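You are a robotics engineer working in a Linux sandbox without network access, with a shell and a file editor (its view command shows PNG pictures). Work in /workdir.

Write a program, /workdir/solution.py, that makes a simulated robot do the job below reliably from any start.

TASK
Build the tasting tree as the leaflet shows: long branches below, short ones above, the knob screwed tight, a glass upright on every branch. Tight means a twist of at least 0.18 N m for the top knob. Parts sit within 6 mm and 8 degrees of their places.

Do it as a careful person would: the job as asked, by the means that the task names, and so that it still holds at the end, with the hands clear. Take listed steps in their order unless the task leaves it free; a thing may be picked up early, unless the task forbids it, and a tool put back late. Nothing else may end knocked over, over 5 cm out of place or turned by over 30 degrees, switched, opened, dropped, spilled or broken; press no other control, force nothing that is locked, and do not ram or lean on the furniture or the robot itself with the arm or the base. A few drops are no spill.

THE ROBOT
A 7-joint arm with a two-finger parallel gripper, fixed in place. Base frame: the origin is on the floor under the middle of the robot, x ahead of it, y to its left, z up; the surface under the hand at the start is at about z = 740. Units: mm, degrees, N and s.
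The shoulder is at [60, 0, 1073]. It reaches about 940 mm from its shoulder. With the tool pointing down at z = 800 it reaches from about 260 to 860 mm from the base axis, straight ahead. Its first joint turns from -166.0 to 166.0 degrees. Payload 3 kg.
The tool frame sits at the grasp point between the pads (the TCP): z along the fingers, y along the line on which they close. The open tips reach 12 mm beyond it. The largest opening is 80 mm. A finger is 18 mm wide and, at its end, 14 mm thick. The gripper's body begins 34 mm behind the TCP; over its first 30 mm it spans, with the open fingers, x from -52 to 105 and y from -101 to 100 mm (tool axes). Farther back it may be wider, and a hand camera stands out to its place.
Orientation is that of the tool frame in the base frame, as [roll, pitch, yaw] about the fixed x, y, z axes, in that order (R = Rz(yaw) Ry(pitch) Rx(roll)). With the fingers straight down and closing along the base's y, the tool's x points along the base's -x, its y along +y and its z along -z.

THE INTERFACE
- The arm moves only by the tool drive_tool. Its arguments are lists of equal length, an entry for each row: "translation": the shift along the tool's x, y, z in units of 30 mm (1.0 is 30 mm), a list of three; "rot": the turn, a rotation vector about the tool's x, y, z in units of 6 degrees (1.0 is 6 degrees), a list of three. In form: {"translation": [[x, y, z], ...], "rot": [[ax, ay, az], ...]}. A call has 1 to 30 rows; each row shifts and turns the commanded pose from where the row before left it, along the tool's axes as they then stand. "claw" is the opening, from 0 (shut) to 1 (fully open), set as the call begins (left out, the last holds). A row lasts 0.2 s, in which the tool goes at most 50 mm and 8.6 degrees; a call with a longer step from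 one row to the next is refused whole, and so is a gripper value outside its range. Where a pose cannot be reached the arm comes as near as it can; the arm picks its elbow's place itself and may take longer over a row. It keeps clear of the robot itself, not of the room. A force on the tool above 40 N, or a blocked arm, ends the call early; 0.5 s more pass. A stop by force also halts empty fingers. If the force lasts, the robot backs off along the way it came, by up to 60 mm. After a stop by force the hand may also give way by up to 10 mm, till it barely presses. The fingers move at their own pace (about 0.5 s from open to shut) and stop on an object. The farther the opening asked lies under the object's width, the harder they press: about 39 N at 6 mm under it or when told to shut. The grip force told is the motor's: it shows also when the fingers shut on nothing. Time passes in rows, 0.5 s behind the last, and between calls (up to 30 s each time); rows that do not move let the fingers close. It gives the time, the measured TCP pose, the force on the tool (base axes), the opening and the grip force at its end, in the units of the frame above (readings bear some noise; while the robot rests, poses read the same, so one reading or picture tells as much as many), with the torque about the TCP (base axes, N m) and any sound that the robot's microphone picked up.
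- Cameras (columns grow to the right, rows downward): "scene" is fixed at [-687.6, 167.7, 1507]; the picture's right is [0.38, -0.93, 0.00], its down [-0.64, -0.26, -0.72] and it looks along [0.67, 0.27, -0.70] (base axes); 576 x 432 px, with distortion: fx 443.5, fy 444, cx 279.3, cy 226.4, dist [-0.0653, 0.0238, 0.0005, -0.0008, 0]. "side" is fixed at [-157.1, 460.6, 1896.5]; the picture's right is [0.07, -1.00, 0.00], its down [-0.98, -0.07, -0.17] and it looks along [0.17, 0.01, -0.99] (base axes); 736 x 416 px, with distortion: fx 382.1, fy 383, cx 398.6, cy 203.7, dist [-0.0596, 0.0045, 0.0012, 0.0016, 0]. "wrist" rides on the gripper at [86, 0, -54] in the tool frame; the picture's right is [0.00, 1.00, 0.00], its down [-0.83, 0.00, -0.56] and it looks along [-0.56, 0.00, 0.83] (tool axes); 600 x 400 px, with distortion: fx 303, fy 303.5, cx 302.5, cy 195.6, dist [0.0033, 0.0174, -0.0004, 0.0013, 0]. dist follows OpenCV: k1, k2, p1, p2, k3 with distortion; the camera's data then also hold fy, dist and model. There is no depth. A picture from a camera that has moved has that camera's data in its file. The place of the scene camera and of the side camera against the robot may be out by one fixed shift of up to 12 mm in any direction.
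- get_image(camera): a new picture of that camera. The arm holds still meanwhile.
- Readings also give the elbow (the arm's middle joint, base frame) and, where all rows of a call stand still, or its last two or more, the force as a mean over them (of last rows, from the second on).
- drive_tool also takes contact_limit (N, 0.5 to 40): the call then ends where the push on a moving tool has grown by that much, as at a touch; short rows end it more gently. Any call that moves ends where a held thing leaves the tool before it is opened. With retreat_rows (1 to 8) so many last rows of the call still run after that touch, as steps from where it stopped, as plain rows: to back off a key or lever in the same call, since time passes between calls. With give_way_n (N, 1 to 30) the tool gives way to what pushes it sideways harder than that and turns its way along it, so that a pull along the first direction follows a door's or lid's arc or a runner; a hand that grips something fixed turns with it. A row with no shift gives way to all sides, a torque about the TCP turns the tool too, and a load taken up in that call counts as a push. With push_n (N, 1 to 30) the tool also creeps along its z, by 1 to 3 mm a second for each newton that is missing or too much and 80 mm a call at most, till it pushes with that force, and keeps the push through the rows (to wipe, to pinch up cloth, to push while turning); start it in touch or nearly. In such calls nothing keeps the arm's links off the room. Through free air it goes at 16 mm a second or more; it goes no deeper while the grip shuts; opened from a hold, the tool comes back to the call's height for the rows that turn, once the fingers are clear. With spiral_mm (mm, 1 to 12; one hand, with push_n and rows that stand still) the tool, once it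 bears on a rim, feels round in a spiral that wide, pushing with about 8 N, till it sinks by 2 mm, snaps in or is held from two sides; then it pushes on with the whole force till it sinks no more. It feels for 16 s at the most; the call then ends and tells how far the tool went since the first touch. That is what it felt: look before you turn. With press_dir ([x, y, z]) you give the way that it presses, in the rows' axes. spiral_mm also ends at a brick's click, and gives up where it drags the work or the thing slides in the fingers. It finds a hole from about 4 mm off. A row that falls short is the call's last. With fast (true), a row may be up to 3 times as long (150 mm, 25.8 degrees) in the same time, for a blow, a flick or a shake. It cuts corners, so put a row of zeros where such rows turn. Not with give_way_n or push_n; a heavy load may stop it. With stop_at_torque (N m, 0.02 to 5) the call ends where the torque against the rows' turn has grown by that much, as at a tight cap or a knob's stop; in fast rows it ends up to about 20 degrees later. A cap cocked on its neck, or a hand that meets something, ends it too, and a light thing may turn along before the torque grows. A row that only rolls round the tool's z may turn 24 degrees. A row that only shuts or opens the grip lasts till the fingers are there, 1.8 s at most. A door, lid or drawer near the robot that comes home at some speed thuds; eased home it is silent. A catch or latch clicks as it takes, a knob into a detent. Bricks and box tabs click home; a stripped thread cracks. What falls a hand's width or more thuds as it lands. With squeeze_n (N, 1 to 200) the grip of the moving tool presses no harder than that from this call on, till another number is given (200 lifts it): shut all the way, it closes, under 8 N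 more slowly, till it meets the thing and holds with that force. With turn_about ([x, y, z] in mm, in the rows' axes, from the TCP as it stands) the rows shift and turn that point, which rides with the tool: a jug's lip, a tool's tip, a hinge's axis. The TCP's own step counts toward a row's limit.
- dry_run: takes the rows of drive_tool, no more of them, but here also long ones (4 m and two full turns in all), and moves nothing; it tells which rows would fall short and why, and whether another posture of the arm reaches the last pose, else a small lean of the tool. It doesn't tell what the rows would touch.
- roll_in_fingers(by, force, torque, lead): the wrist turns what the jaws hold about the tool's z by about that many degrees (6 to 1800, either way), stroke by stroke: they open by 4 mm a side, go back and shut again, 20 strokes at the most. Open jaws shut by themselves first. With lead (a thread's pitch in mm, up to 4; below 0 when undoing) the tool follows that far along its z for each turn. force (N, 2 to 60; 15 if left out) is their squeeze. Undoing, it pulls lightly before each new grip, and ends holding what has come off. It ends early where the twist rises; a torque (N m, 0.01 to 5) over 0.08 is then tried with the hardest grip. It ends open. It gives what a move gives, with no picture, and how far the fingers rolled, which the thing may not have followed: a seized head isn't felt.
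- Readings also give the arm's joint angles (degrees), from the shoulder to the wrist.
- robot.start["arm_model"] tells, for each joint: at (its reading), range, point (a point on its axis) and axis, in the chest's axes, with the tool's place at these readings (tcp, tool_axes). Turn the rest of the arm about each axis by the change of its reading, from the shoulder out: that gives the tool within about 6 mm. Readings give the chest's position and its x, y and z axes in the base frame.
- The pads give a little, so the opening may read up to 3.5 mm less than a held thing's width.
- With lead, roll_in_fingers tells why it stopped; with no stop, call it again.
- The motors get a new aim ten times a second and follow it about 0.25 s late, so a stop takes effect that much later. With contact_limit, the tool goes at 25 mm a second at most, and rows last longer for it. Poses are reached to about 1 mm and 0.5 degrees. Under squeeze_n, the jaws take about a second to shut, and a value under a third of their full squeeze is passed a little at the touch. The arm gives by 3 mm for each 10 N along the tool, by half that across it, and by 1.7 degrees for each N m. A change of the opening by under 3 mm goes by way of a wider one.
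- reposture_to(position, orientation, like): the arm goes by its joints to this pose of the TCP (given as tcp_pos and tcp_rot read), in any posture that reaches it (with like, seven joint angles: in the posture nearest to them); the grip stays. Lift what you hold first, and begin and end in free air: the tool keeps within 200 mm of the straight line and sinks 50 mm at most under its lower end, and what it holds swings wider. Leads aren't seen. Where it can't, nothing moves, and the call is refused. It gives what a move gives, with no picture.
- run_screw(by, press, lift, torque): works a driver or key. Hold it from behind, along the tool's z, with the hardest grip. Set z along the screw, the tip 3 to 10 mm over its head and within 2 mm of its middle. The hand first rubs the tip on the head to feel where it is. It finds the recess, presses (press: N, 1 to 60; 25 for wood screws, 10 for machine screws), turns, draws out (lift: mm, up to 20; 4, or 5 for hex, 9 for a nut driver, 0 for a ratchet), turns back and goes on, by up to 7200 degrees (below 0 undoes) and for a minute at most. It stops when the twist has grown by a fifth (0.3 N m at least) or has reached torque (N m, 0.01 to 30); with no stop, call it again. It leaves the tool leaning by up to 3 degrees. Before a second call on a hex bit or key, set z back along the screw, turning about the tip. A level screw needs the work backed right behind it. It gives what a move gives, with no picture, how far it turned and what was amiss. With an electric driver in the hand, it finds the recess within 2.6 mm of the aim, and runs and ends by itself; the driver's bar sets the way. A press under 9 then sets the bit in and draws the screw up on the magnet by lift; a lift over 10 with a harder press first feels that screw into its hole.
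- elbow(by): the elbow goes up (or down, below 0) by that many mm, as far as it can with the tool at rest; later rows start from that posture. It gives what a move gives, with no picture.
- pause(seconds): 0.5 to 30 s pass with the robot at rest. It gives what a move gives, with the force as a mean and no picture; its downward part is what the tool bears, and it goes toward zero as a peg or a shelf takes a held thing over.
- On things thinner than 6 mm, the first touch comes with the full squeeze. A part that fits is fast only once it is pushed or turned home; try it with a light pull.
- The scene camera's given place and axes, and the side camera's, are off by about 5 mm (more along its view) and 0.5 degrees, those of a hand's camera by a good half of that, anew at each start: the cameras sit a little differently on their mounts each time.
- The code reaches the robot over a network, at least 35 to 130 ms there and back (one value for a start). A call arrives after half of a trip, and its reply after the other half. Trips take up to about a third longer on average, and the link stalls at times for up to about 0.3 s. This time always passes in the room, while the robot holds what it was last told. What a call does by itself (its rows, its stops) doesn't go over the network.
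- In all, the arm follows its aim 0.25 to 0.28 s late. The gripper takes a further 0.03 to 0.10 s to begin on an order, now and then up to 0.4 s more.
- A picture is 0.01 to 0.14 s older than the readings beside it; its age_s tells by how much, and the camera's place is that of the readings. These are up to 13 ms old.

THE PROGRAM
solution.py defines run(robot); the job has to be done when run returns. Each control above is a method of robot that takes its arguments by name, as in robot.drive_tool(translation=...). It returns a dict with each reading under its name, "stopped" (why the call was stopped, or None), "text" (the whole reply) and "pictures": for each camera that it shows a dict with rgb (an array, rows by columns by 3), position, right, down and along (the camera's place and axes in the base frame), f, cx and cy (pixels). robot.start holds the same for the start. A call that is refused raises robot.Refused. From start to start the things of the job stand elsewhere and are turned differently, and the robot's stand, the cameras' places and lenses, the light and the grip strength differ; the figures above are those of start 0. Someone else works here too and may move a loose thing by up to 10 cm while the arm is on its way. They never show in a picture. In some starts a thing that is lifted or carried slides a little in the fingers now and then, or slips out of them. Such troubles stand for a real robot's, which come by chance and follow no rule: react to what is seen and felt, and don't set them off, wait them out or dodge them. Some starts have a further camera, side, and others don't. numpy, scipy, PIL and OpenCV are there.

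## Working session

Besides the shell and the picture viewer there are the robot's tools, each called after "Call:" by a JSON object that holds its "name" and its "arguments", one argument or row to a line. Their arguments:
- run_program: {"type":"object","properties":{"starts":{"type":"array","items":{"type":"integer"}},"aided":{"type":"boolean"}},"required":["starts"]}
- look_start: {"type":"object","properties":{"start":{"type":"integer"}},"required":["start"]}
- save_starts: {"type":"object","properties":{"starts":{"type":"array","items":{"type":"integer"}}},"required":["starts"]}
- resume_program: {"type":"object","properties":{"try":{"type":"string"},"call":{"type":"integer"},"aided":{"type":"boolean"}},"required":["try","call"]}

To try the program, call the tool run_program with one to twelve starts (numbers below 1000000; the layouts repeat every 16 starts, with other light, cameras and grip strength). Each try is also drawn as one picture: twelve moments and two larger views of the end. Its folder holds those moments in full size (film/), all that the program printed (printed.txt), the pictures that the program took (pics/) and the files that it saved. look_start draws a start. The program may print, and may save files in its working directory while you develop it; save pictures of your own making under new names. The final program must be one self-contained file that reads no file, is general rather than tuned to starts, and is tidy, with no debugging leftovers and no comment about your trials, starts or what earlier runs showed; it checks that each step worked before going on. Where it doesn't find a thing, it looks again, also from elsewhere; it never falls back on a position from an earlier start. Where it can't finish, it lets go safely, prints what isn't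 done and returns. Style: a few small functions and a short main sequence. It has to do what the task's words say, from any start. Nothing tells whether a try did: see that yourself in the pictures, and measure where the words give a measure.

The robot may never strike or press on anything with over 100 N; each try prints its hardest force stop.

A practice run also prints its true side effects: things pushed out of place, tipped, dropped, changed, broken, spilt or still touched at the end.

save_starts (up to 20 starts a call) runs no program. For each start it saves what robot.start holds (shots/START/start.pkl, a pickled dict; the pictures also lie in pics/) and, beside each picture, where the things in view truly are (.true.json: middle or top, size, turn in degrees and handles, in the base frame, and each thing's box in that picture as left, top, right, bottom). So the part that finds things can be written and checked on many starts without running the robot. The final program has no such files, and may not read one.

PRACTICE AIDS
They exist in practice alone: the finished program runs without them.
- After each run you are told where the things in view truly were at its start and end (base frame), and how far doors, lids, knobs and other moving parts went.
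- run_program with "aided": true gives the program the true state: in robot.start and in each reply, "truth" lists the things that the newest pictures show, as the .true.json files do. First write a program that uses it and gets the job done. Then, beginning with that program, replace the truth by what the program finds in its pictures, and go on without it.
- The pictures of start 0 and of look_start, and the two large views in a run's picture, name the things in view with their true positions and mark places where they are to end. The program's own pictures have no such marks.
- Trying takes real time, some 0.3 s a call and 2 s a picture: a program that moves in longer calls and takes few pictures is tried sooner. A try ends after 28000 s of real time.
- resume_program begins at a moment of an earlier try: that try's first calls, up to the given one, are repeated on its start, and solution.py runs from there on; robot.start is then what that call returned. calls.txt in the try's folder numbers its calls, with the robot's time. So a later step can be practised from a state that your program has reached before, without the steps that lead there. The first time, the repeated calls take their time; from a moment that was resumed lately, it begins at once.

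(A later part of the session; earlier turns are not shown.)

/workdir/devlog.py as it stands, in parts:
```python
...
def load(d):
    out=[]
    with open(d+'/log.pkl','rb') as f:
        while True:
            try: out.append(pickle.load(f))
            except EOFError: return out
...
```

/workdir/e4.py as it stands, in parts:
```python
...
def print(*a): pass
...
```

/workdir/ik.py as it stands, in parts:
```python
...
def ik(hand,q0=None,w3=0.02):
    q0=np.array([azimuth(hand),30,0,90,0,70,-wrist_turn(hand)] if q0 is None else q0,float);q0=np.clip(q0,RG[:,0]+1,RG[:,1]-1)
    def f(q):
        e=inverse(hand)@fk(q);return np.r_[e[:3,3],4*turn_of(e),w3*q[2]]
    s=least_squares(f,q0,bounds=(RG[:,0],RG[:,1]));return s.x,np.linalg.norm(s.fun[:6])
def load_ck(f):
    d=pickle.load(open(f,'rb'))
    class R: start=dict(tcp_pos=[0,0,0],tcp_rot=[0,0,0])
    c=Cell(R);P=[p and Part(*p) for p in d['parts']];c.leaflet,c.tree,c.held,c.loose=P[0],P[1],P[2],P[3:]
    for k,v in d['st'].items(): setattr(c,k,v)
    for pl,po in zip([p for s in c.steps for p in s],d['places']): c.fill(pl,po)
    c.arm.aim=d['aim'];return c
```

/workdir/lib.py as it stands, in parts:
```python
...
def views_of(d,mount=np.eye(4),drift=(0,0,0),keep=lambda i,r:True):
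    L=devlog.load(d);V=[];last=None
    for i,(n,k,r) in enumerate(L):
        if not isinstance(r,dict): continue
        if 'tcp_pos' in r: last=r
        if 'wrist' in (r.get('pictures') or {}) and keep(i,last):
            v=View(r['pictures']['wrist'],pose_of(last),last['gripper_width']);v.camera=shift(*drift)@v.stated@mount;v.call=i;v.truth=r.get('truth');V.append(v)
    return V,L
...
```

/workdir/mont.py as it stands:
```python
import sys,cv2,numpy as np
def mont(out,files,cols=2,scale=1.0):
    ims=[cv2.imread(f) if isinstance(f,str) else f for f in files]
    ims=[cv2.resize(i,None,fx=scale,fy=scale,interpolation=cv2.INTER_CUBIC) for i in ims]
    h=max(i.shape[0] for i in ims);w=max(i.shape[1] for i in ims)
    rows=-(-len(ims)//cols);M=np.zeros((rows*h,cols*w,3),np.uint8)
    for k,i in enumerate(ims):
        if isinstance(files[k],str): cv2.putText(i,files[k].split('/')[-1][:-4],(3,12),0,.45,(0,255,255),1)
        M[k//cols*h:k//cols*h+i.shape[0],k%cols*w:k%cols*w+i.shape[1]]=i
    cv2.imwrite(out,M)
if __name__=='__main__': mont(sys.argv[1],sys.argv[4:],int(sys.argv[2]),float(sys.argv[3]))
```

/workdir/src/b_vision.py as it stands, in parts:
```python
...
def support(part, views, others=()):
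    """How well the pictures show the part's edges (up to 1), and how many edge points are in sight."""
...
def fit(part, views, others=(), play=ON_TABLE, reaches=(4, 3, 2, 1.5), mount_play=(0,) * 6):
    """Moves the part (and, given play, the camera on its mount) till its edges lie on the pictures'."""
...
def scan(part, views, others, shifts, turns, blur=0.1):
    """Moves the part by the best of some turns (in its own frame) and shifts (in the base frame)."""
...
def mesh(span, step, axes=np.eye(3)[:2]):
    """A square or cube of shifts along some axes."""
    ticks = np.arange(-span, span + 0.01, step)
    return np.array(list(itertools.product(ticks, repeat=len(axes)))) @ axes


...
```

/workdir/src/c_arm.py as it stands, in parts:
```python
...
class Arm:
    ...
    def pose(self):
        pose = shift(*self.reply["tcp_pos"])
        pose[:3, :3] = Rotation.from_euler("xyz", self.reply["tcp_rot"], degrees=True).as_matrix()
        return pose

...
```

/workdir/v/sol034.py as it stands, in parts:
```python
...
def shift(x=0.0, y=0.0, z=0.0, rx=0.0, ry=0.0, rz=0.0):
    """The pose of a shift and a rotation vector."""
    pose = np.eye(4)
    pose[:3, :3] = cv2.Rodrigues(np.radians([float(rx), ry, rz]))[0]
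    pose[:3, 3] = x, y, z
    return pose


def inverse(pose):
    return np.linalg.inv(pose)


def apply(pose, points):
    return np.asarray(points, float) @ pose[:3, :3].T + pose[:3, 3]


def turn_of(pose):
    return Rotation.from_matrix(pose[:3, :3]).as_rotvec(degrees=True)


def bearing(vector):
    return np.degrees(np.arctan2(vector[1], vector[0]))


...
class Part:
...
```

View /workdir/runs/036_start41/film.png

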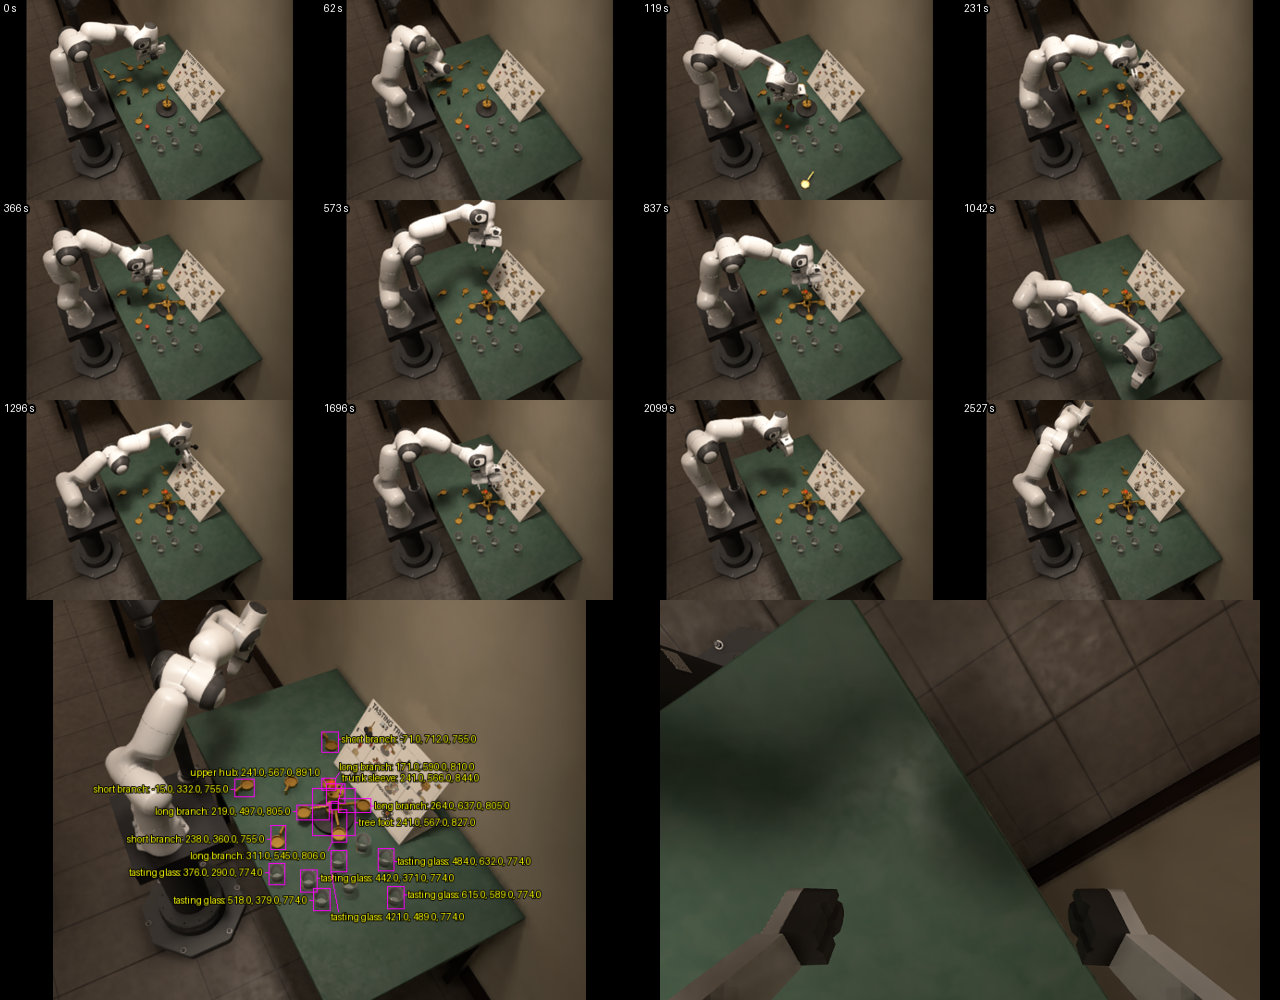

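```bash
cd /workdir; sed -n 110,122p runs/036_start41/printed.txt | cut -c1-200; cat shots.sh; D=runs/036_start41 ./shots.sh 53 55 56 57 23 40; python - <<'E'
import devlog,collections,numpy as np
for d in ('034_start24','036_start24','034_start30','032_start44','036_start41'):
    L=devlog.load('runs/'+d);G=collections.defaultdict(list)
    for n,k,r in L:
        if isinstance(r,dict) and k.get('squeeze_n'): G[k['squeeze_n'],int(round(r['gripper_width']/4)*4)].append(r['gripper_force'])
    print(d,dict(G))
E
```

```text
spiral t 514.1 F [ 0.5  -1.34  3.63] w 27.1 g 31.1 [ -0.66 -12.87   5.86  -0.12   0.56  -0.04]  {'the tool went since the first touch': [-2.6, -11.9, -4.1]}
  refit knob #56 [ 3.29 -2.6  -0.09  0.02 -0.03 -0.  ] 0.18/58
Setback: the knob does not sit in its place.
  refit foot #57 [-0.25 -1.04  0.    0.    0.    0.08] 0.65/4738
  refit foot #58 [ 0.21  0.98  0.    0.    0.   -0.01] 0.64/4551
  refit knob #59 [-4.32  1.54  0.54  0.09 -0.24 -0.  ] 0.04/288
  fell short 0 0 [149.9, -73.2, -54.0, 173.8, -50.8, 85.4, 13.0]
  unwind [140.  -7. -39. 122.  -5.  64.   4.] 598.4 [ 99.  -6.   1. 122.   0.  63.   0.] 600.4
  fallen knob #60 [  23.51   22.44  -48.15   18.44   10.04 -121.78] 0.09/240
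  fallen knob #61 [-10.34  -6.46 -52.71   7.19   9.29 -75.23] 0.07/225
  fallen knob #62 [ -12.6   -13.    -36.08   11.35    5.09 -131.28] 0.11/216
  fallen knob #63 [-17.99  -6.58 -48.62   3.06   7.9  -42.34] 0.11/196
  fell short 0 0 [150.2, -72.8, -54.1, 173.8, -50.9, 85.0, 13.3]
#!/bin/bash
d=${D:-$(ls -d /workdir/runs/* | tail -1)}; cd /workdir; rm -f v/a.png; python mont.py v/a.png ${C:-3} ${S:-0.75} $(for n in "$@"; do printf "$d/shot%03d.jpg " $n; done)
034_start24 {(200, 8): [35.0, 35.7, 34.9, 35.3, 34.9, 34.8], (200, 60): [35.1], (20, 48): [20.5, 16.5]}
036_start24 {(20, 8): [20.8, 20.7, 18.8, 20.9, 22.5, 17.4, 21.0, 29.0, 21.0, 20.9, 28.9], (200, 8): [35.0, 34.6, 19.1, 34.9, 22.7, 17.8, 35.1, 28.8, 20.7, 34.8, 29.0], (20, 48): [20.6, 18.0], (20, 60): [17.1, 17.7], (200, 60): [34.3, 34.3], (20, 24): [17.5], (200, 24): [34.0], (20, 28): [20.9, 20.5, 20.1], (200, 28): [34.5, 34.1, 34.7], (20, 52): [16.8, 17.2, 17.4, 16.4, 17.8, 17.2, 17.0]}
034_start30 {(200, 28): [40.4, 40.2, 39.9, 39.9], (200, 8): [40.3, 40.4, 39.7, 40.4, 40.3, 39.8, 39.6, 40.6, 40.2], (200, 20): [39.9], (200, 60): [40.3], (20, 48): [19.9, 19.5, 19.9], (20, 52): [19.7, 20.1, 18.7, 19.4, 18.6]}
032_start44 {(200, 8): [20.0, 20.0, 20.3, 19.6, 19.6, 20.0, 20.2, 19.7, 20.2], (200, 60): [20.2, 19.8], (200, 24): [20.2], (200, 28): [20.2, 19.8, 20.0], (20, 48): [20.3, 19.8], (20, 52): [20.2, 19.7, 20.3, 19.9, 19.9, 19.4]}
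036_start41 {(20, 8): [25.2, 20.1, 24.7, 19.8, 21.8, 19.7], (200, 8): [24.8, 20.0, 25.4, 20.2, 22.2, 19.3], (20, 24): [18.3], (200, 24): [31.9], (20, 60): [19.5], (200, 60): [31.6], (20, 28): [17.6], (200, 28): [31.4]}
```

View /workdir/v/a.png

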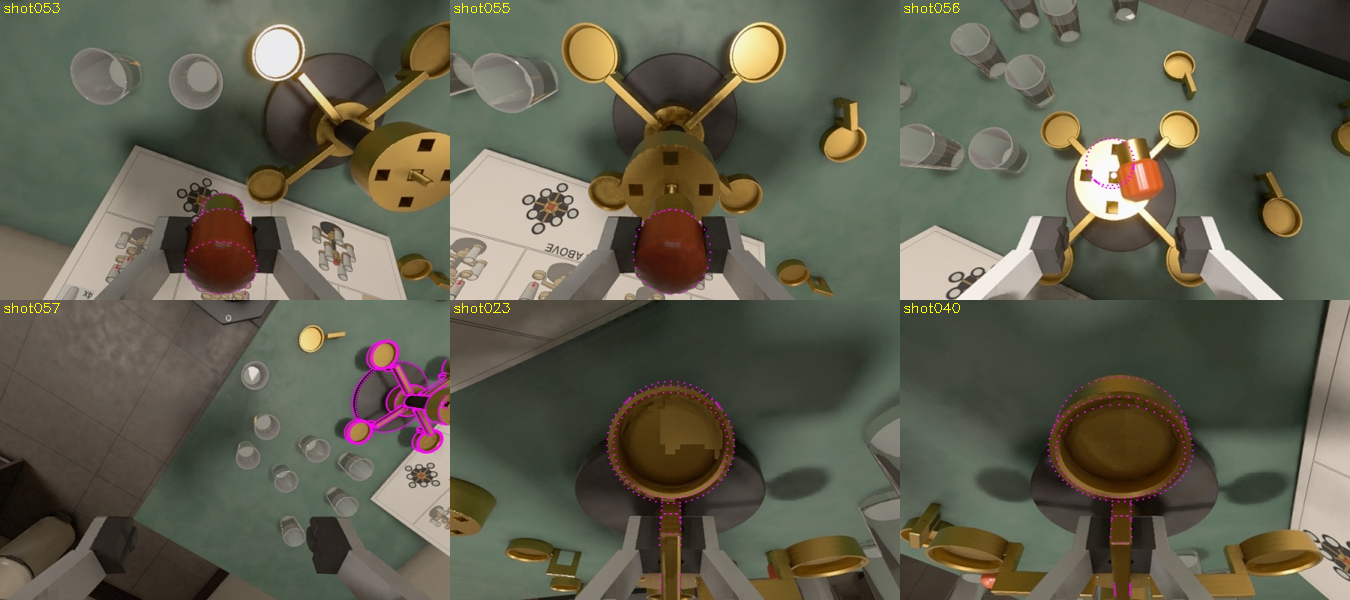

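```bash
cd /workdir; cat > t8.py <<'E'
exec(open('/workdir/lib.py').read());exec(open('/workdir/ik.py').read())
import glob
d='runs/036_start41';c=load_ck(sorted(glob.glob(d+'/p6_205.ck'))[0])
V,L=views_of(d,c.mount,c.drift[:3,3],keep=lambda i,r:140<i<260)
for p in c.steps[0]: print(round(bearing((c.tree.pose@p.seat)[:3,0])),six if 0 else np.r_[(inverse(p.seat)@p.pose)[:3,3],turn_of(inverse(p.seat)@p.pose)])
p=[p for p in c.steps[0] if abs(bearing((c.tree.pose@p.seat)[:3,0])-162)<5][0]
for v in V:
    b=Part('long branch',c.tree.pose@p.seat);s0=support(b,[v]);
    if s0[1]<100: continue
    scan(b,[v],[],mesh(8,1,np.array([[0,0,1.]])),[shift(ry=a) for a in range(-4,5)])
    fit(b,[v],play=(.3,.3,5,.3,3,1))
    e=inverse(c.tree.pose@p.seat)@b.pose;print(v.call,np.round(s0[0],2),np.r_[e[:3,3],turn_of(e)],support(b,[v]),'dish z',round(apply(e,[84,0,0])[2],1))
E
python t8.py
```

```text
-18 [-0.33  0.68  1.15 -0.09 -0.14  0.09]
72 [-0.14  0.01  1.31  0.06  0.72 -0.03]
162 [-1.42  0.07  0.94 -0.02  0.75  0.34]
-108 [-0.02  0.33  1.1   0.06  0.78 -0.16]
141 0.03 [-0.08  0.02  9.42 -0.02 -2.16  0.1 ] (np.float64(0.14012170226929446), 198) dish z 12.6
153 -0.06 [-0.05  0.05 -8.73 -0.    4.71  0.  ] (np.float64(-0.00887608832642008), 212) dish z -15.6
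156 -0.07 [-0.05 -0.01  8.31  0.03 -3.7  -0.13] (np.float64(0.08263964288875096), 198) dish z 13.7
163 0.48 [-0.57 -0.07  8.69  0.04  4.16  0.17] (np.float64(0.6395950414656478), 184) dish z 2.6
166 0.58 [-0.12 -0.08  9.07  0.02  2.98  0.36] (np.float64(0.7115319413831089), 259) dish z 4.7
177 0.54 [-0.36 -0.13  8.48  0.01  3.56  0.32] (np.float64(0.6424230261564216), 261) dish z 3.3
180 0.51 [-0.09 -0.19  8.25  0.14  3.68  0.17] (np.float64(0.613919308869648), 262) dish z 2.9
186 0.45 [-0.07 -0.25  8.34  0.06  3.99  0.17] (np.float64(0.5963021763365881), 261) dish z 2.5
190 0.47 [-0.45 -0.03  6.53 -0.    3.05 -0.54] (np.float64(0.7483845402928204), 98) dish z 2.1
196 0.33 [-0.01 -0.09  7.88  0.02  3.76  0.1 ] (np.float64(0.5949812436929229), 183) dish z 2.4
199 -0.03 [ 0.07  0.1   3.55 -0.04  2.83 -0.44] (np.float64(-0.030842907413569202), 283) dish z -0.6
205 0.21 [-0.12 -0.12  7.39  0.08  3.08  0.46] (np.float64(0.22384946001269315), 273) dish z 2.9
215 0.01 [ 0.08  0.09  1.79  0.02 -4.82 -0.23] (np.float64(0.1207980096881211), 266) dish z 8.8
218 0.34 [-0.11 -0.08  6.76  0.03  2.46  0.26] (np.float64(0.4145204504426857), 238) dish z 3.2
226 0.56 [-0.13  0.16  5.89 -0.06 -3.33  0.3 ] (np.float64(0.6494292822030128), 118) dish z 10.8
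230 0.59 [ 0.07  0.03 10.76  0.03  5.25  1.36] (np.float64(0.6555623946340106), 273) dish z 3.1
232 0.63 [-0.12  0.    7.33 -0.01  3.13  0.44] (np.float64(0.6532826864869239), 238) dish z 2.7
234 0.56 [0.   0.01 6.88 0.04 4.18 0.31] (np.float64(0.5839428720813926), 263) dish z 0.7
236 0.32 [ 0.05  0.07  6.28 -0.02  0.05  0.48] (np.float64(0.43478424008750094), 95) dish z 6.2
239 0.45 [-0.31  0.23  7.14  0.04  2.97  0.34] (np.float64(0.634999140755538), 254) dish z 2.8
241 0.38 [-0.03 -0.02  5.18  0.09  1.73  0.26] (np.float64(0.40878702151252416), 271) dish z 2.6
243 0.53 [-0.23 -0.17  7.12  0.07  2.96  0.07] (np.float64(0.650874783536474), 256) dish z 2.8
245 0.77 [ 0.01 -0.04  2.31  0.   -0.54  0.18] (np.float64(0.7770257831499053), 216) dish z 3.1
249 0.3 [-0.02  0.03  5.85  0.    4.11  0.42] (np.float64(0.28702776587398643), 251) dish z -0.2
251 0.72 [ 0.15 -0.04  6.28  0.05  3.92  0.24] (np.float64(0.7582359672070185), 210) dish z 0.5
```

```bash
cd /workdir; ls; cat mk.sh; wc -l src/*.py
```

```text
__pycache__
d1.py
d2.py
d3.py
dev.py
dev2.py
devlog.py
devtail.py
e1.py
e2.py
e3.py
e4.py
ed.py
flt.sh
freeze.sh
geo.py
h1.py
ik.py
jl.py
k1.py
k2.py
k3.py
k4.py
last.sh
lib.py
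m1.py
m2.py
m3.py
meas.py
mk.sh
mont.py
par1.pkl
par2.pkl
pics
reach.py
rp.py
runs
s1.py
s2.py
s3.py
shots
shots.sh
showlog.py
sim.py
simlib.py
simrun.py
simsrc
slip.py
solution.py
src
src_old1
src_old2
src_old3
src_old4
start0
t.py
t1.py
t2.py
t3.py
t4.py
t7.py
t8.py
times.py
top.py
v
x.py
x_map.py
x_scen.py
x_sq.py
x_sw.py
#!/bin/bash
# builds solution.py from the sources: "final" strips the development lines; otherwise the dev tail and experiment files are added
cd /workdir; python - "$@" <<'P'
import glob,sys
parts=[open(f).read().rstrip('\n') for f in sorted(glob.glob('src/[a-y]_*.py'))]
if sys.argv[1:]==['final']: parts=['\n'.join(l for l in p.split('\n') if not l.endswith('#dev')) for p in parts]
else: parts+=[open(f).read() for f in ['devtail.py']+sys.argv[1:]]
open('solution.py','w').write('\n\n\n'.join(parts)+'\n')
P
python -m py_compile solution.py
  287 src/a_geometry.py
  173 src/b_vision.py
  215 src/b_vision2.py
  132 src/c_arm.py
  148 src/d_plan.py
  251 src/e_cell.py
  132 src/f_choose.py
  266 src/g_steps.py
  105 src/h_main.py
 1709 total
```

```bash
cd /workdir; cat src/a_geometry.py src/b_vision.py
```

```text
"""Builds the tasting tree in the leaflet's order, guided by the wrist camera.

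Lengths are in mm, angles in degrees, and poses are 4 x 4 matrices in the base frame.
"""
import collections
import functools
import itertools
from typing import NamedTuple

import cv2
import numpy as np
from scipy.spatial import ConvexHull, Delaunay, KDTree
from scipy.spatial.transform import Rotation

TABLE_Z = 740.0
SHOULDER = np.array([60.0, 0.0])
SHOULDER_Z = 1073.0
CAMERA_AT = np.array([86.0, 0.0, -54.0])
CAMERA_LOOKS = np.array([-0.56, 0.0, 0.83])


class Trouble(Exception):
    """A step did not work out."""


# ---------------------------------------------------------------- poses

def shift(x=0.0, y=0.0, z=0.0, rx=0.0, ry=0.0, rz=0.0):
    """The pose of a shift and a rotation vector."""
    pose = np.eye(4)
    pose[:3, :3] = cv2.Rodrigues(np.radians([float(rx), ry, rz]))[0]
    pose[:3, 3] = x, y, z
    return pose


def inverse(pose):
    return np.linalg.inv(pose)


def apply(pose, points):
    return np.asarray(points, float) @ pose[:3, :3].T + pose[:3, 3]


def turn_of(pose):
    return Rotation.from_matrix(pose[:3, :3]).as_rotvec(degrees=True)


def bearing(vector):
    return np.degrees(np.arctan2(vector[1], vector[0]))


def wrap(angle, low=-180.0, period=360.0):
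    return (angle - low) % period + low


def tilt_of(pose):
    return np.degrees(np.arccos(np.clip(pose[2, 2], -1, 1)))


def distance(a, b):
    return np.linalg.norm(a[:3, 3] - b[:3, 3])


def raised(pose, by):
    return shift(z=by) @ pose


def at_height(pose, z):
    return raised(pose, z - pose[2, 3])


def backed(hand, by):
    return hand @ shift(z=-by)


def hand_at(point, heading, lean=0.0):
    """Fingers down, the camera facing along `heading`; `lean` tips the hand to the camera's side."""
    return shift(*point, rz=heading) @ shift(ry=180.0 - lean)


def looking_at(point, heading, lean, away):
    """The hand's pose that puts a point in the middle of the wrist camera's picture."""
    return hand_at(point, heading, lean) @ shift(*-(CAMERA_AT + away * CAMERA_LOOKS))


# ---------------------------------------------------------------- shapes

def line(a, b, step, least=3):
    """Points between two ends, with their direction."""
    length = np.linalg.norm(b - a)
    count = max(least, int(length / step))
    along = (np.arange(count) + 0.7) / (count + 0.4)
    return np.hstack([a + np.outer(along, b - a), np.tile((b - a) / length, (count, 1))])


def circle(x, radius, z):
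    """Points round a level circle, with their direction."""
    a = np.linspace(0, 2 * np.pi, int(np.clip(2.4 * radius, 16, 96)), endpoint=False)
    return np.c_[x + radius * np.cos(a), radius * np.sin(a), z + 0 * a, -np.sin(a), np.cos(a), 0 * a]


def square(half, frame):
    corners = apply(frame, [[half, half, 0], [-half, half, 0], [-half, -half, 0], [half, -half, 0]])
    return np.vstack([line(corners[i - 1], corners[i], 2.0) for i in range(4)])


def crossed(enter, leave):
    """Whether rays that enter and leave a solid at these shares of their length pass through it."""
    return (leave > np.maximum(enter, 0) + 1e-6) & (enter < 1)


class Box:
    def __init__(self, xs, ys, zs, **turn):
        low, high = np.sort(np.array([xs, ys, zs], float), axis=1).T
        self.half = (high - low) / 2
        self.frame = shift(**turn) @ shift(*(high + low) / 2)
        self.into = inverse(self.frame)
        self.corners = apply(self.frame, np.array(list(itertools.product((-1, 1), repeat=3))) * self.half)

    def edges(self):
        return np.vstack([line(self.corners[i], self.corners[i | bit], 3.0)
                          for i in range(8) for bit in (1, 2, 4) if not i & bit])

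    def contour(self, eye):
        return np.empty((0, 6))

    def cloud(self):
        ticks = [np.linspace(-half, half, int(half / 4.5) + 2) for half in self.half]
        return apply(self.frame, list(itertools.product(*ticks)))

    def hides(self, points, eye, slack):
        start = apply(self.into, points)
        ray = apply(self.into, eye) - start + 1e-9
        a, b = (-self.half - slack - start) / ray, (self.half + slack - start) / ray
        return crossed(np.minimum(a, b).max(1), np.maximum(a, b).min(1))

    def gap(self, points):
        outside = np.abs(apply(self.into, points)) - self.half
        return np.linalg.norm(np.maximum(outside, 0), axis=1) + np.minimum(outside.max(1), 0)


class Round:
    """An upright cylinder or cone about a point of the x axis."""

    def __init__(self, radius, z0, z1, top=None, x=0.0):
        self.x, self.r0, self.r1, self.z0, self.z1 = x, radius, top or radius, z0, z1

    def edges(self):
        return np.vstack([circle(self.x, self.r0, self.z0), circle(self.x, self.r1, self.z1)])

    def contour(self, eye):
        to_eye = eye[:2] - [self.x, 0]
        radius = self.r0 + (self.r1 - self.r0) * (eye[2] - self.z0) / (self.z1 - self.z0)
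        if radius >= np.linalg.norm(to_eye):
            return np.empty((0, 6))
        spread = np.degrees(np.arccos(radius / np.linalg.norm(to_eye)))
        sides = [shift(self.x, rz=bearing(to_eye) + side * spread) for side in (-1, 1)]
        return np.vstack([line(*apply(side, [[self.r0, 0, self.z0], [self.r1, 0, self.z1]]), 3.0)
                          for side in sides])

    def cloud(self):
        levels = np.linspace(0, 1, int((self.z1 - self.z0) / 12) + 2)
        wall = [circle(self.x, self.r0 + t * (self.r1 - self.r0), self.z0 + t * (self.z1 - self.z0))
                for t in levels]
        lid = [circle(self.x, r, self.z1) for r in np.arange(self.r1 - 14, 0, -14)]
        return np.vstack(wall + lid)[::2, :3]

    def hides(self, points, eye, slack):
        start, ray = points - [self.x, 0, 0], eye - points + 1e-9
        radius = np.clip(self.r0 + (self.r1 - self.r0) * (points[:, 2] - self.z0) / (self.z1 - self.z0),
                         self.r0, self.r1) if slack < 0 else self.r1
        a, b = (ray[:, :2] ** 2).sum(1), (start[:, :2] * ray[:, :2]).sum(1)
        root = np.sqrt(np.maximum(b * b - a * ((start[:, :2] ** 2).sum(1) - (radius + slack) ** 2), 0))
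        low, high = (self.z0 - slack - start[:, 2]) / ray[:, 2], (self.z1 + slack - start[:, 2]) / ray[:, 2]
        return crossed(np.maximum((-b - root) / a, np.minimum(low, high)),
                       np.minimum((root - b) / a, np.maximum(low, high)))

    def gap(self, points):
        radial = np.hypot(points[:, 0] - self.x, points[:, 1]) - self.r1
        axial = np.maximum(self.z0 - points[:, 2], points[:, 2] - self.z1)
        return np.hypot(np.maximum(radial, 0), np.maximum(axial, 0)) + np.minimum(np.maximum(radial, axial), 0)


class Shape:
    """Solids, with marks (further edges that show on them) and bulk (further space to keep out of)."""

    def __init__(self, solids, marks=(), bulk=()):
        self.solids, self.marks, self.bulk = solids, list(marks), list(bulk)

    def edges(self):
        return np.vstack([solid.edges() for solid in self.solids] + self.marks)

    def cloud(self):
        return np.vstack([solid.cloud() for solid in self.solids + self.bulk])

    def hides(self, points, eye, slack):
        return np.any([solid.hides(points, eye, slack) for solid in self.solids], axis=0)

    def outline(self, eye):
        """The edges in sight from a point of the shape's own frame."""
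        edges = np.vstack([self.edges] + [solid.contour(eye) for solid in self.solids])
        return edges[~self.hides(edges[:, :3], eye, -0.25)]

    def gap(self, points):
        return np.min([solid.gap(points) for solid in self.solids], axis=0)


class Placed:
    """A shape at a pose, as one solid of a larger shape."""

    def __init__(self, shape, pose):
        self.shape, self.pose, self.into = shape, pose, inverse(pose)

    def edges(self):
        return np.empty((0, 6))

    def contour(self, eye):
        edges = self.shape.outline(apply(self.into, eye))
        return np.hstack([apply(self.pose, edges[:, :3]), edges[:, 3:] @ self.pose[:3, :3].T])

    def cloud(self):
        return apply(self.pose, self.shape.cloud)

    def hides(self, points, eye, slack):
        return self.shape.hides(apply(self.into, points), apply(self.into, eye), slack)

    def gap(self, points):
        return self.shape.gap(apply(self.into, points))


SOCKET_RADIUS = 21.0
LOWER_HUB_TOP, UPPER_HUB_TOP, STUD_TOP = 69.0, 163.0, 174.0
PEG, DISH_FLOOR = 19.0, 3.0
DISH_AT = {"long branch": 84.0, "short branch": 55.0}


def sockets(z):
    return [square(4.1, shift(rz=90 * k) @ shift(SOCKET_RADIUS, 0, z)) for k in range(4)]


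def branch(dish):
    """The origin is under the peg, and x points to the dish."""
    end, wide = dish - 24.9, (-3.9, 3.9)
    return Shape([Round(24.7, 0, 12.3, x=dish), Box((-3.7, end), wide, (19, 30)),
                  Box(wide, wide, (0, 19)), Box((end - 7.6, end), wide, (0, 19))], [circle(dish, 22.2, 12.3)])


SHAPES = {
    "foot": Shape([Round(74.8, 0, 14.2), Round(29.6, 45, LOWER_HUB_TOP), Round(2.7, UPPER_HUB_TOP, STUD_TOP),
                   Box((-3.65, 3.65), (-3.65, 3.65), (LOWER_HUB_TOP, UPPER_HUB_TOP), rz=45)],
                  sockets(LOWER_HUB_TOP)),
    "long branch": branch(DISH_AT["long branch"]),
    "short branch": branch(DISH_AT["short branch"]),
    "sleeve": Shape([Round(11.9, 0, 70)], [circle(0, 7.0, 70)]),
    "hub": Shape([Round(29.6, 0, 24)], sockets(24) + [square(4.1, shift(z=24))]),
    "knob": Shape([Round(10.4, 0, 16.3), Round(13.75, 16.3, 34.5)], bulk=[Round(4, 34.5, 40)]),
    "glass": Shape([Round(19.2, 0, 68.2, top=26.1)]),
    "leaflet": Shape([Box((0, 297), (-210, 210), (-1, 1), ry=-60)],
                     bulk=[Box((0, 302), (-215, 215), (-5, 5), ry=-60)]),
}


def fingers(opening, shut=80.0):
    """The fingers at an opening, or the space that they sweep from there till they are shut on something."""
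    return [Box(xs, (side * (min(opening, shut) / 2 + inner), side * (opening / 2 + outer)), zs) for side in (-1, 1)
            for xs, inner, outer, zs in (((-9, 9), 0, 15, (-8, 12)), ((-10.5, 10.5), 3, 27, (-34, -8)))]


class Part:
    def __init__(self, kind, pose, shape=None):
        self.kind, self.pose, self.shape = kind, pose, shape or SHAPES[kind]
        self.score, self.parked, self.fallen = 0.0, 0, False

    def copy(self, change=np.eye(4)):
        return Part(self.kind, self.pose @ change, self.shape)

    @property
    def at(self):
        return self.pose[:3, 3]

    @property
    def cloud(self):
        return apply(self.pose, self.shape.cloud)


# ---------------------------------------------------------------- pictures

def sample(image, pixels):
    """An image's values at an array of pixels."""
    count = pixels.size // 2
    flat = np.resize(pixels.astype(np.float32), (count // 256 + 1, 256, 2))
    values = cv2.remap(image, flat, None, cv2.INTER_LINEAR, borderMode=cv2.BORDER_REPLICATE)
    return values.reshape(flat.size // 2, -1)[:count].reshape(pixels.shape[:-1] + image.shape[2:])


def grain_of(image, blur):
    """The direction of the edges as a vector of twice their angle, of length up to one."""
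    gx, gy = (cv2.Sobel(image, -1, *d, scale=1 / 8) for d in ((1, 0), (0, 1)))
    tensor = np.dstack([(gx * gx - gy * gy).sum(2), 2 * (gx * gy).sum(2), (gx * gx + gy * gy).sum(2)])
    tensor = cv2.GaussianBlur(tensor, (0, 0), 0.7)
    return cv2.GaussianBlur(tensor[..., :2] / (tensor[..., 2:] + 0.005), (0, 0), blur)


def doubled(normals):
    return np.stack([normals[..., 0] ** 2 - normals[..., 1] ** 2, 2 * normals[..., 0] * normals[..., 1]], -1)


def colours_of(rgb):
    """Masks of the table's green, of brass or its glare, of the knob's red, of the leaflet's white, and of grey."""
    smooth = cv2.blur(rgb, (3, 3))
    logs = np.log(smooth + 8)
    red, yellow = logs[..., 0] - logs[..., 1], logs[..., 1] - logs[..., 2]
    red -= np.percentile(red, 4)
    green = red < 0.13
    level, cast = np.median(smooth[..., 1][green]), np.median(yellow[green])
    masks = {"green": green & (yellow < cast + 0.3), "red": red > 0.85}
    masks["grey"] = ~masks["green"] & ~masks["red"] & (yellow <= cast + 0.3)
    masks["brass"] = ((yellow > cast + 0.3) | (smooth.max(2) > 210)) & ~masks["red"]
    masks["white"] = (smooth.min(2) > 1.3 * level) & ~green & (yellow < cast + 0.2)
    return {name: mask.astype(np.float32) for name, mask in masks.items()}


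class View:
    """A picture, with what is needed to compare it with shapes."""

    def __init__(self, picture, hand=None, opening=0.0):
        self.lens, self.hand, self.stated = picture, hand, np.eye(4)
        self.stated[:3] = np.column_stack([picture[key] for key in ("right", "down", "along", "position")])
        self.camera = self.stated
        self.fingers = Shape(fingers(opening))
        rgb = picture["rgb"].astype(np.float32)
        logs = np.log(rgb + 8)
        self.tones = np.dstack([0.25 * np.sqrt(rgb + 4).mean(2), 2 * (logs[..., 0] - logs[..., 1]),
                                1.5 * (logs[..., 1] - logs[..., 2])])
        self.grain = grain_of(self.tones, 0.7)
        self.colours = colours_of(rgb)

    def project(self, points, camera=None):
        local = apply(inverse(self.camera if camera is None else camera), points)
        x, y = (local[..., i] / np.maximum(local[..., 2], 1) for i in (0, 1))
        k1, k2, p1, p2, _ = self.lens["dist"]
        r2 = np.minimum(x * x + y * y, 3)
        scale = 1 + k1 * r2 + k2 * r2 * r2 + 2 * (p1 * y + p2 * x)
        return np.stack([(x * scale + p2 * r2) * self.lens["f"] + self.lens["cx"],
                         (y * scale + p1 * r2) * self.lens["fy"] + self.lens["cy"]], -1)

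    def sees(self, points, others=()):
        """Which points are in the picture and hidden neither by the fingers nor by other parts."""
        eye, pixels = self.camera[:3, 3], self.project(points)
        seen = ((pixels > 4) & (pixels < np.array(self.tones.shape[1::-1]) - 5)).all(1)
        screens = [(other.shape, other.pose, 0.8) for other in others]
        screens += [] if self.hand is None else [(self.fingers, self.hand, 1.5)]
        for shape, pose, slack in screens:
            if seen.any():
                into = inverse(pose)
                seen[seen] = ~shape.hides(apply(into, points[seen]), apply(into, eye), slack)
        return seen

    def outline(self, part, others=()):
        """The part's edge points in sight (in its own frame), their pixels and the edges' normals."""
        edges = part.shape.outline(apply(inverse(part.pose), self.camera[:3, 3]))
        edges = edges[self.sees(apply(part.pose, edges[:, :3]), [o for o in others if o is not part])]
        pixels = self.project(apply(part.pose, edges[:, :3]))
        along = self.project(apply(part.pose, edges[:, :3] + edges[:, 3:])) - pixels
        length = np.linalg.norm(along, axis=1)
        keep = length > 0.25
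        return edges[keep, :3], pixels[keep], (along[:, ::-1] * [-1, 1])[keep] / length[keep, None]

    def match(self, part, reach, others=()):
        """Edge points of the part, with the nearest edge in the picture across each, and its normal."""
        points, pixels, normals = self.outline(part, others)
        if len(points) == 0:
            return points, pixels, normals
        steps = np.arange(-reach - 1, reach + 1.01, 0.5)
        across = pixels[:, None] + steps[:, None] * normals[:, None]
        profile = sum(sample(self.tones, across + side * (normals[:, None, ::-1] * [-1, 1]))
                      for side in (-1, 0, 1)) / 3
        slope, steps = np.linalg.norm(profile[:, 3:] - profile[:, :-3], axis=2), steps[1:-2] + 0.25
        before, here, after = slope[:, :-2], slope[:, 1:-1], slope[:, 2:]
        merit = np.minimum(here, 0.5) * (here >= np.maximum(before, after)) * np.exp(-(steps[1:-1] / reach) ** 2)
        offset = steps[1:-1] + 0.25 * (before - after) / np.minimum(before - 2 * here + after, -1e-6)
        offset, found = offset[np.arange(len(points)), merit.argmax(1)], merit.max(1) > 0.08
        return points[found], (pixels + offset[:, None] * normals)[found], normals[found]


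def support(part, views, others=()):
    """How well the pictures show the part's edges (up to 1), and how many edge points are in sight."""
    scores = [np.zeros(0)]
    for view in views:
        _, pixels, normals = view.outline(part, others)
        if len(pixels):
            scores.append((sample(view.grain, pixels) * doubled(normals)).sum(1))
    scores = np.concatenate(scores)
    return scores.sum() / (len(scores) + 10), len(scores)


def settle(residuals, play, gone, softness):
    """A robust least-squares step for unknowns that may vary by about `play` each and have `gone` so far."""
    errors = residuals(np.zeros(len(play)))
    slopes = np.column_stack([(residuals(0.01 * unit) - errors) / 0.01 if free else 0 * errors
                              for unit, free in zip(np.eye(len(play)), play)]) * play
    step = np.zeros(len(play))
    for _ in range(8):
        weighted = slopes.T / (1 + ((errors + slopes @ step) / softness) ** 2)
        step = -np.linalg.solve(weighted @ slopes + np.eye(len(play)), weighted @ errors + gone / (play + 1e-9))
    return step * play


ON_TABLE = (10, 10, 0, 0, 0, 10)
ROUND = ("sleeve", "knob", "glass")


def fit(part, views, others=(), play=ON_TABLE, reaches=(4, 3, 2, 1.5), mount_play=(0,) * 6):
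    """Moves the part (and, given play, the camera on its mount) till its edges lie on the pictures'."""
    play = np.array(play + mount_play, float)
    play[5] *= part.kind not in ROUND
    gone = np.zeros(12)
    for reach in reaches:
        matches = [view.match(part, reach, others) for view in views]

        def residuals(x):
            pose, nudge = part.pose @ shift(*x[:6]), shift(*x[6:])
            return np.concatenate([((view.project(apply(pose, points), view.camera @ nudge) - pixels) * normals).sum(1)
                                   for view, (points, pixels, normals) in zip(views, matches)])

        step = settle(residuals, play, gone, reach / 4)
        gone += step
        part.pose = part.pose @ shift(*step[:6])
        for view in views:
            view.camera = view.camera @ shift(*step[6:])


def scan(part, views, others, shifts, turns, blur=0.1):
    """Moves the part by the best of some turns (in its own frame) and shifts (in the base frame)."""
    trials, scores = [part.copy(turn) for turn in turns], []
    grains = [cv2.GaussianBlur(view.grain, (0, 0), blur) for view in views]
    for trial in trials:
        total, count = np.zeros(len(shifts)), 10
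        for view, grain in zip(views, grains):
            points, _, normals = view.outline(trial, [other for other in others if other is not part])
            keep = slice(None, None, len(points) // (300 if blur < 1 else 50) + 1)
            if len(points):
                seen = sample(grain, view.project(apply(trial.pose, points[keep]) + shifts[:, None]))
                total, count = total + (seen * doubled(normals[keep])).sum((1, 2)), count + len(points[keep])
        scores.append(total / count)
    turn, place = np.unravel_index(np.argmax(scores), np.shape(scores))
    part.pose = shift(*shifts[place]) @ trials[turn].pose


def mesh(span, step, axes=np.eye(3)[:2]):
    """A square or cube of shifts along some axes."""
    ticks = np.arange(-span, span + 0.01, step)
    return np.array(list(itertools.product(ticks, repeat=len(axes)))) @ axes


def yaws(angles, about=0.0):
    """Turns about the upright through a point of the x axis."""
    return [shift(about) @ shift(rz=angle) @ shift(-about) for angle in angles]
```

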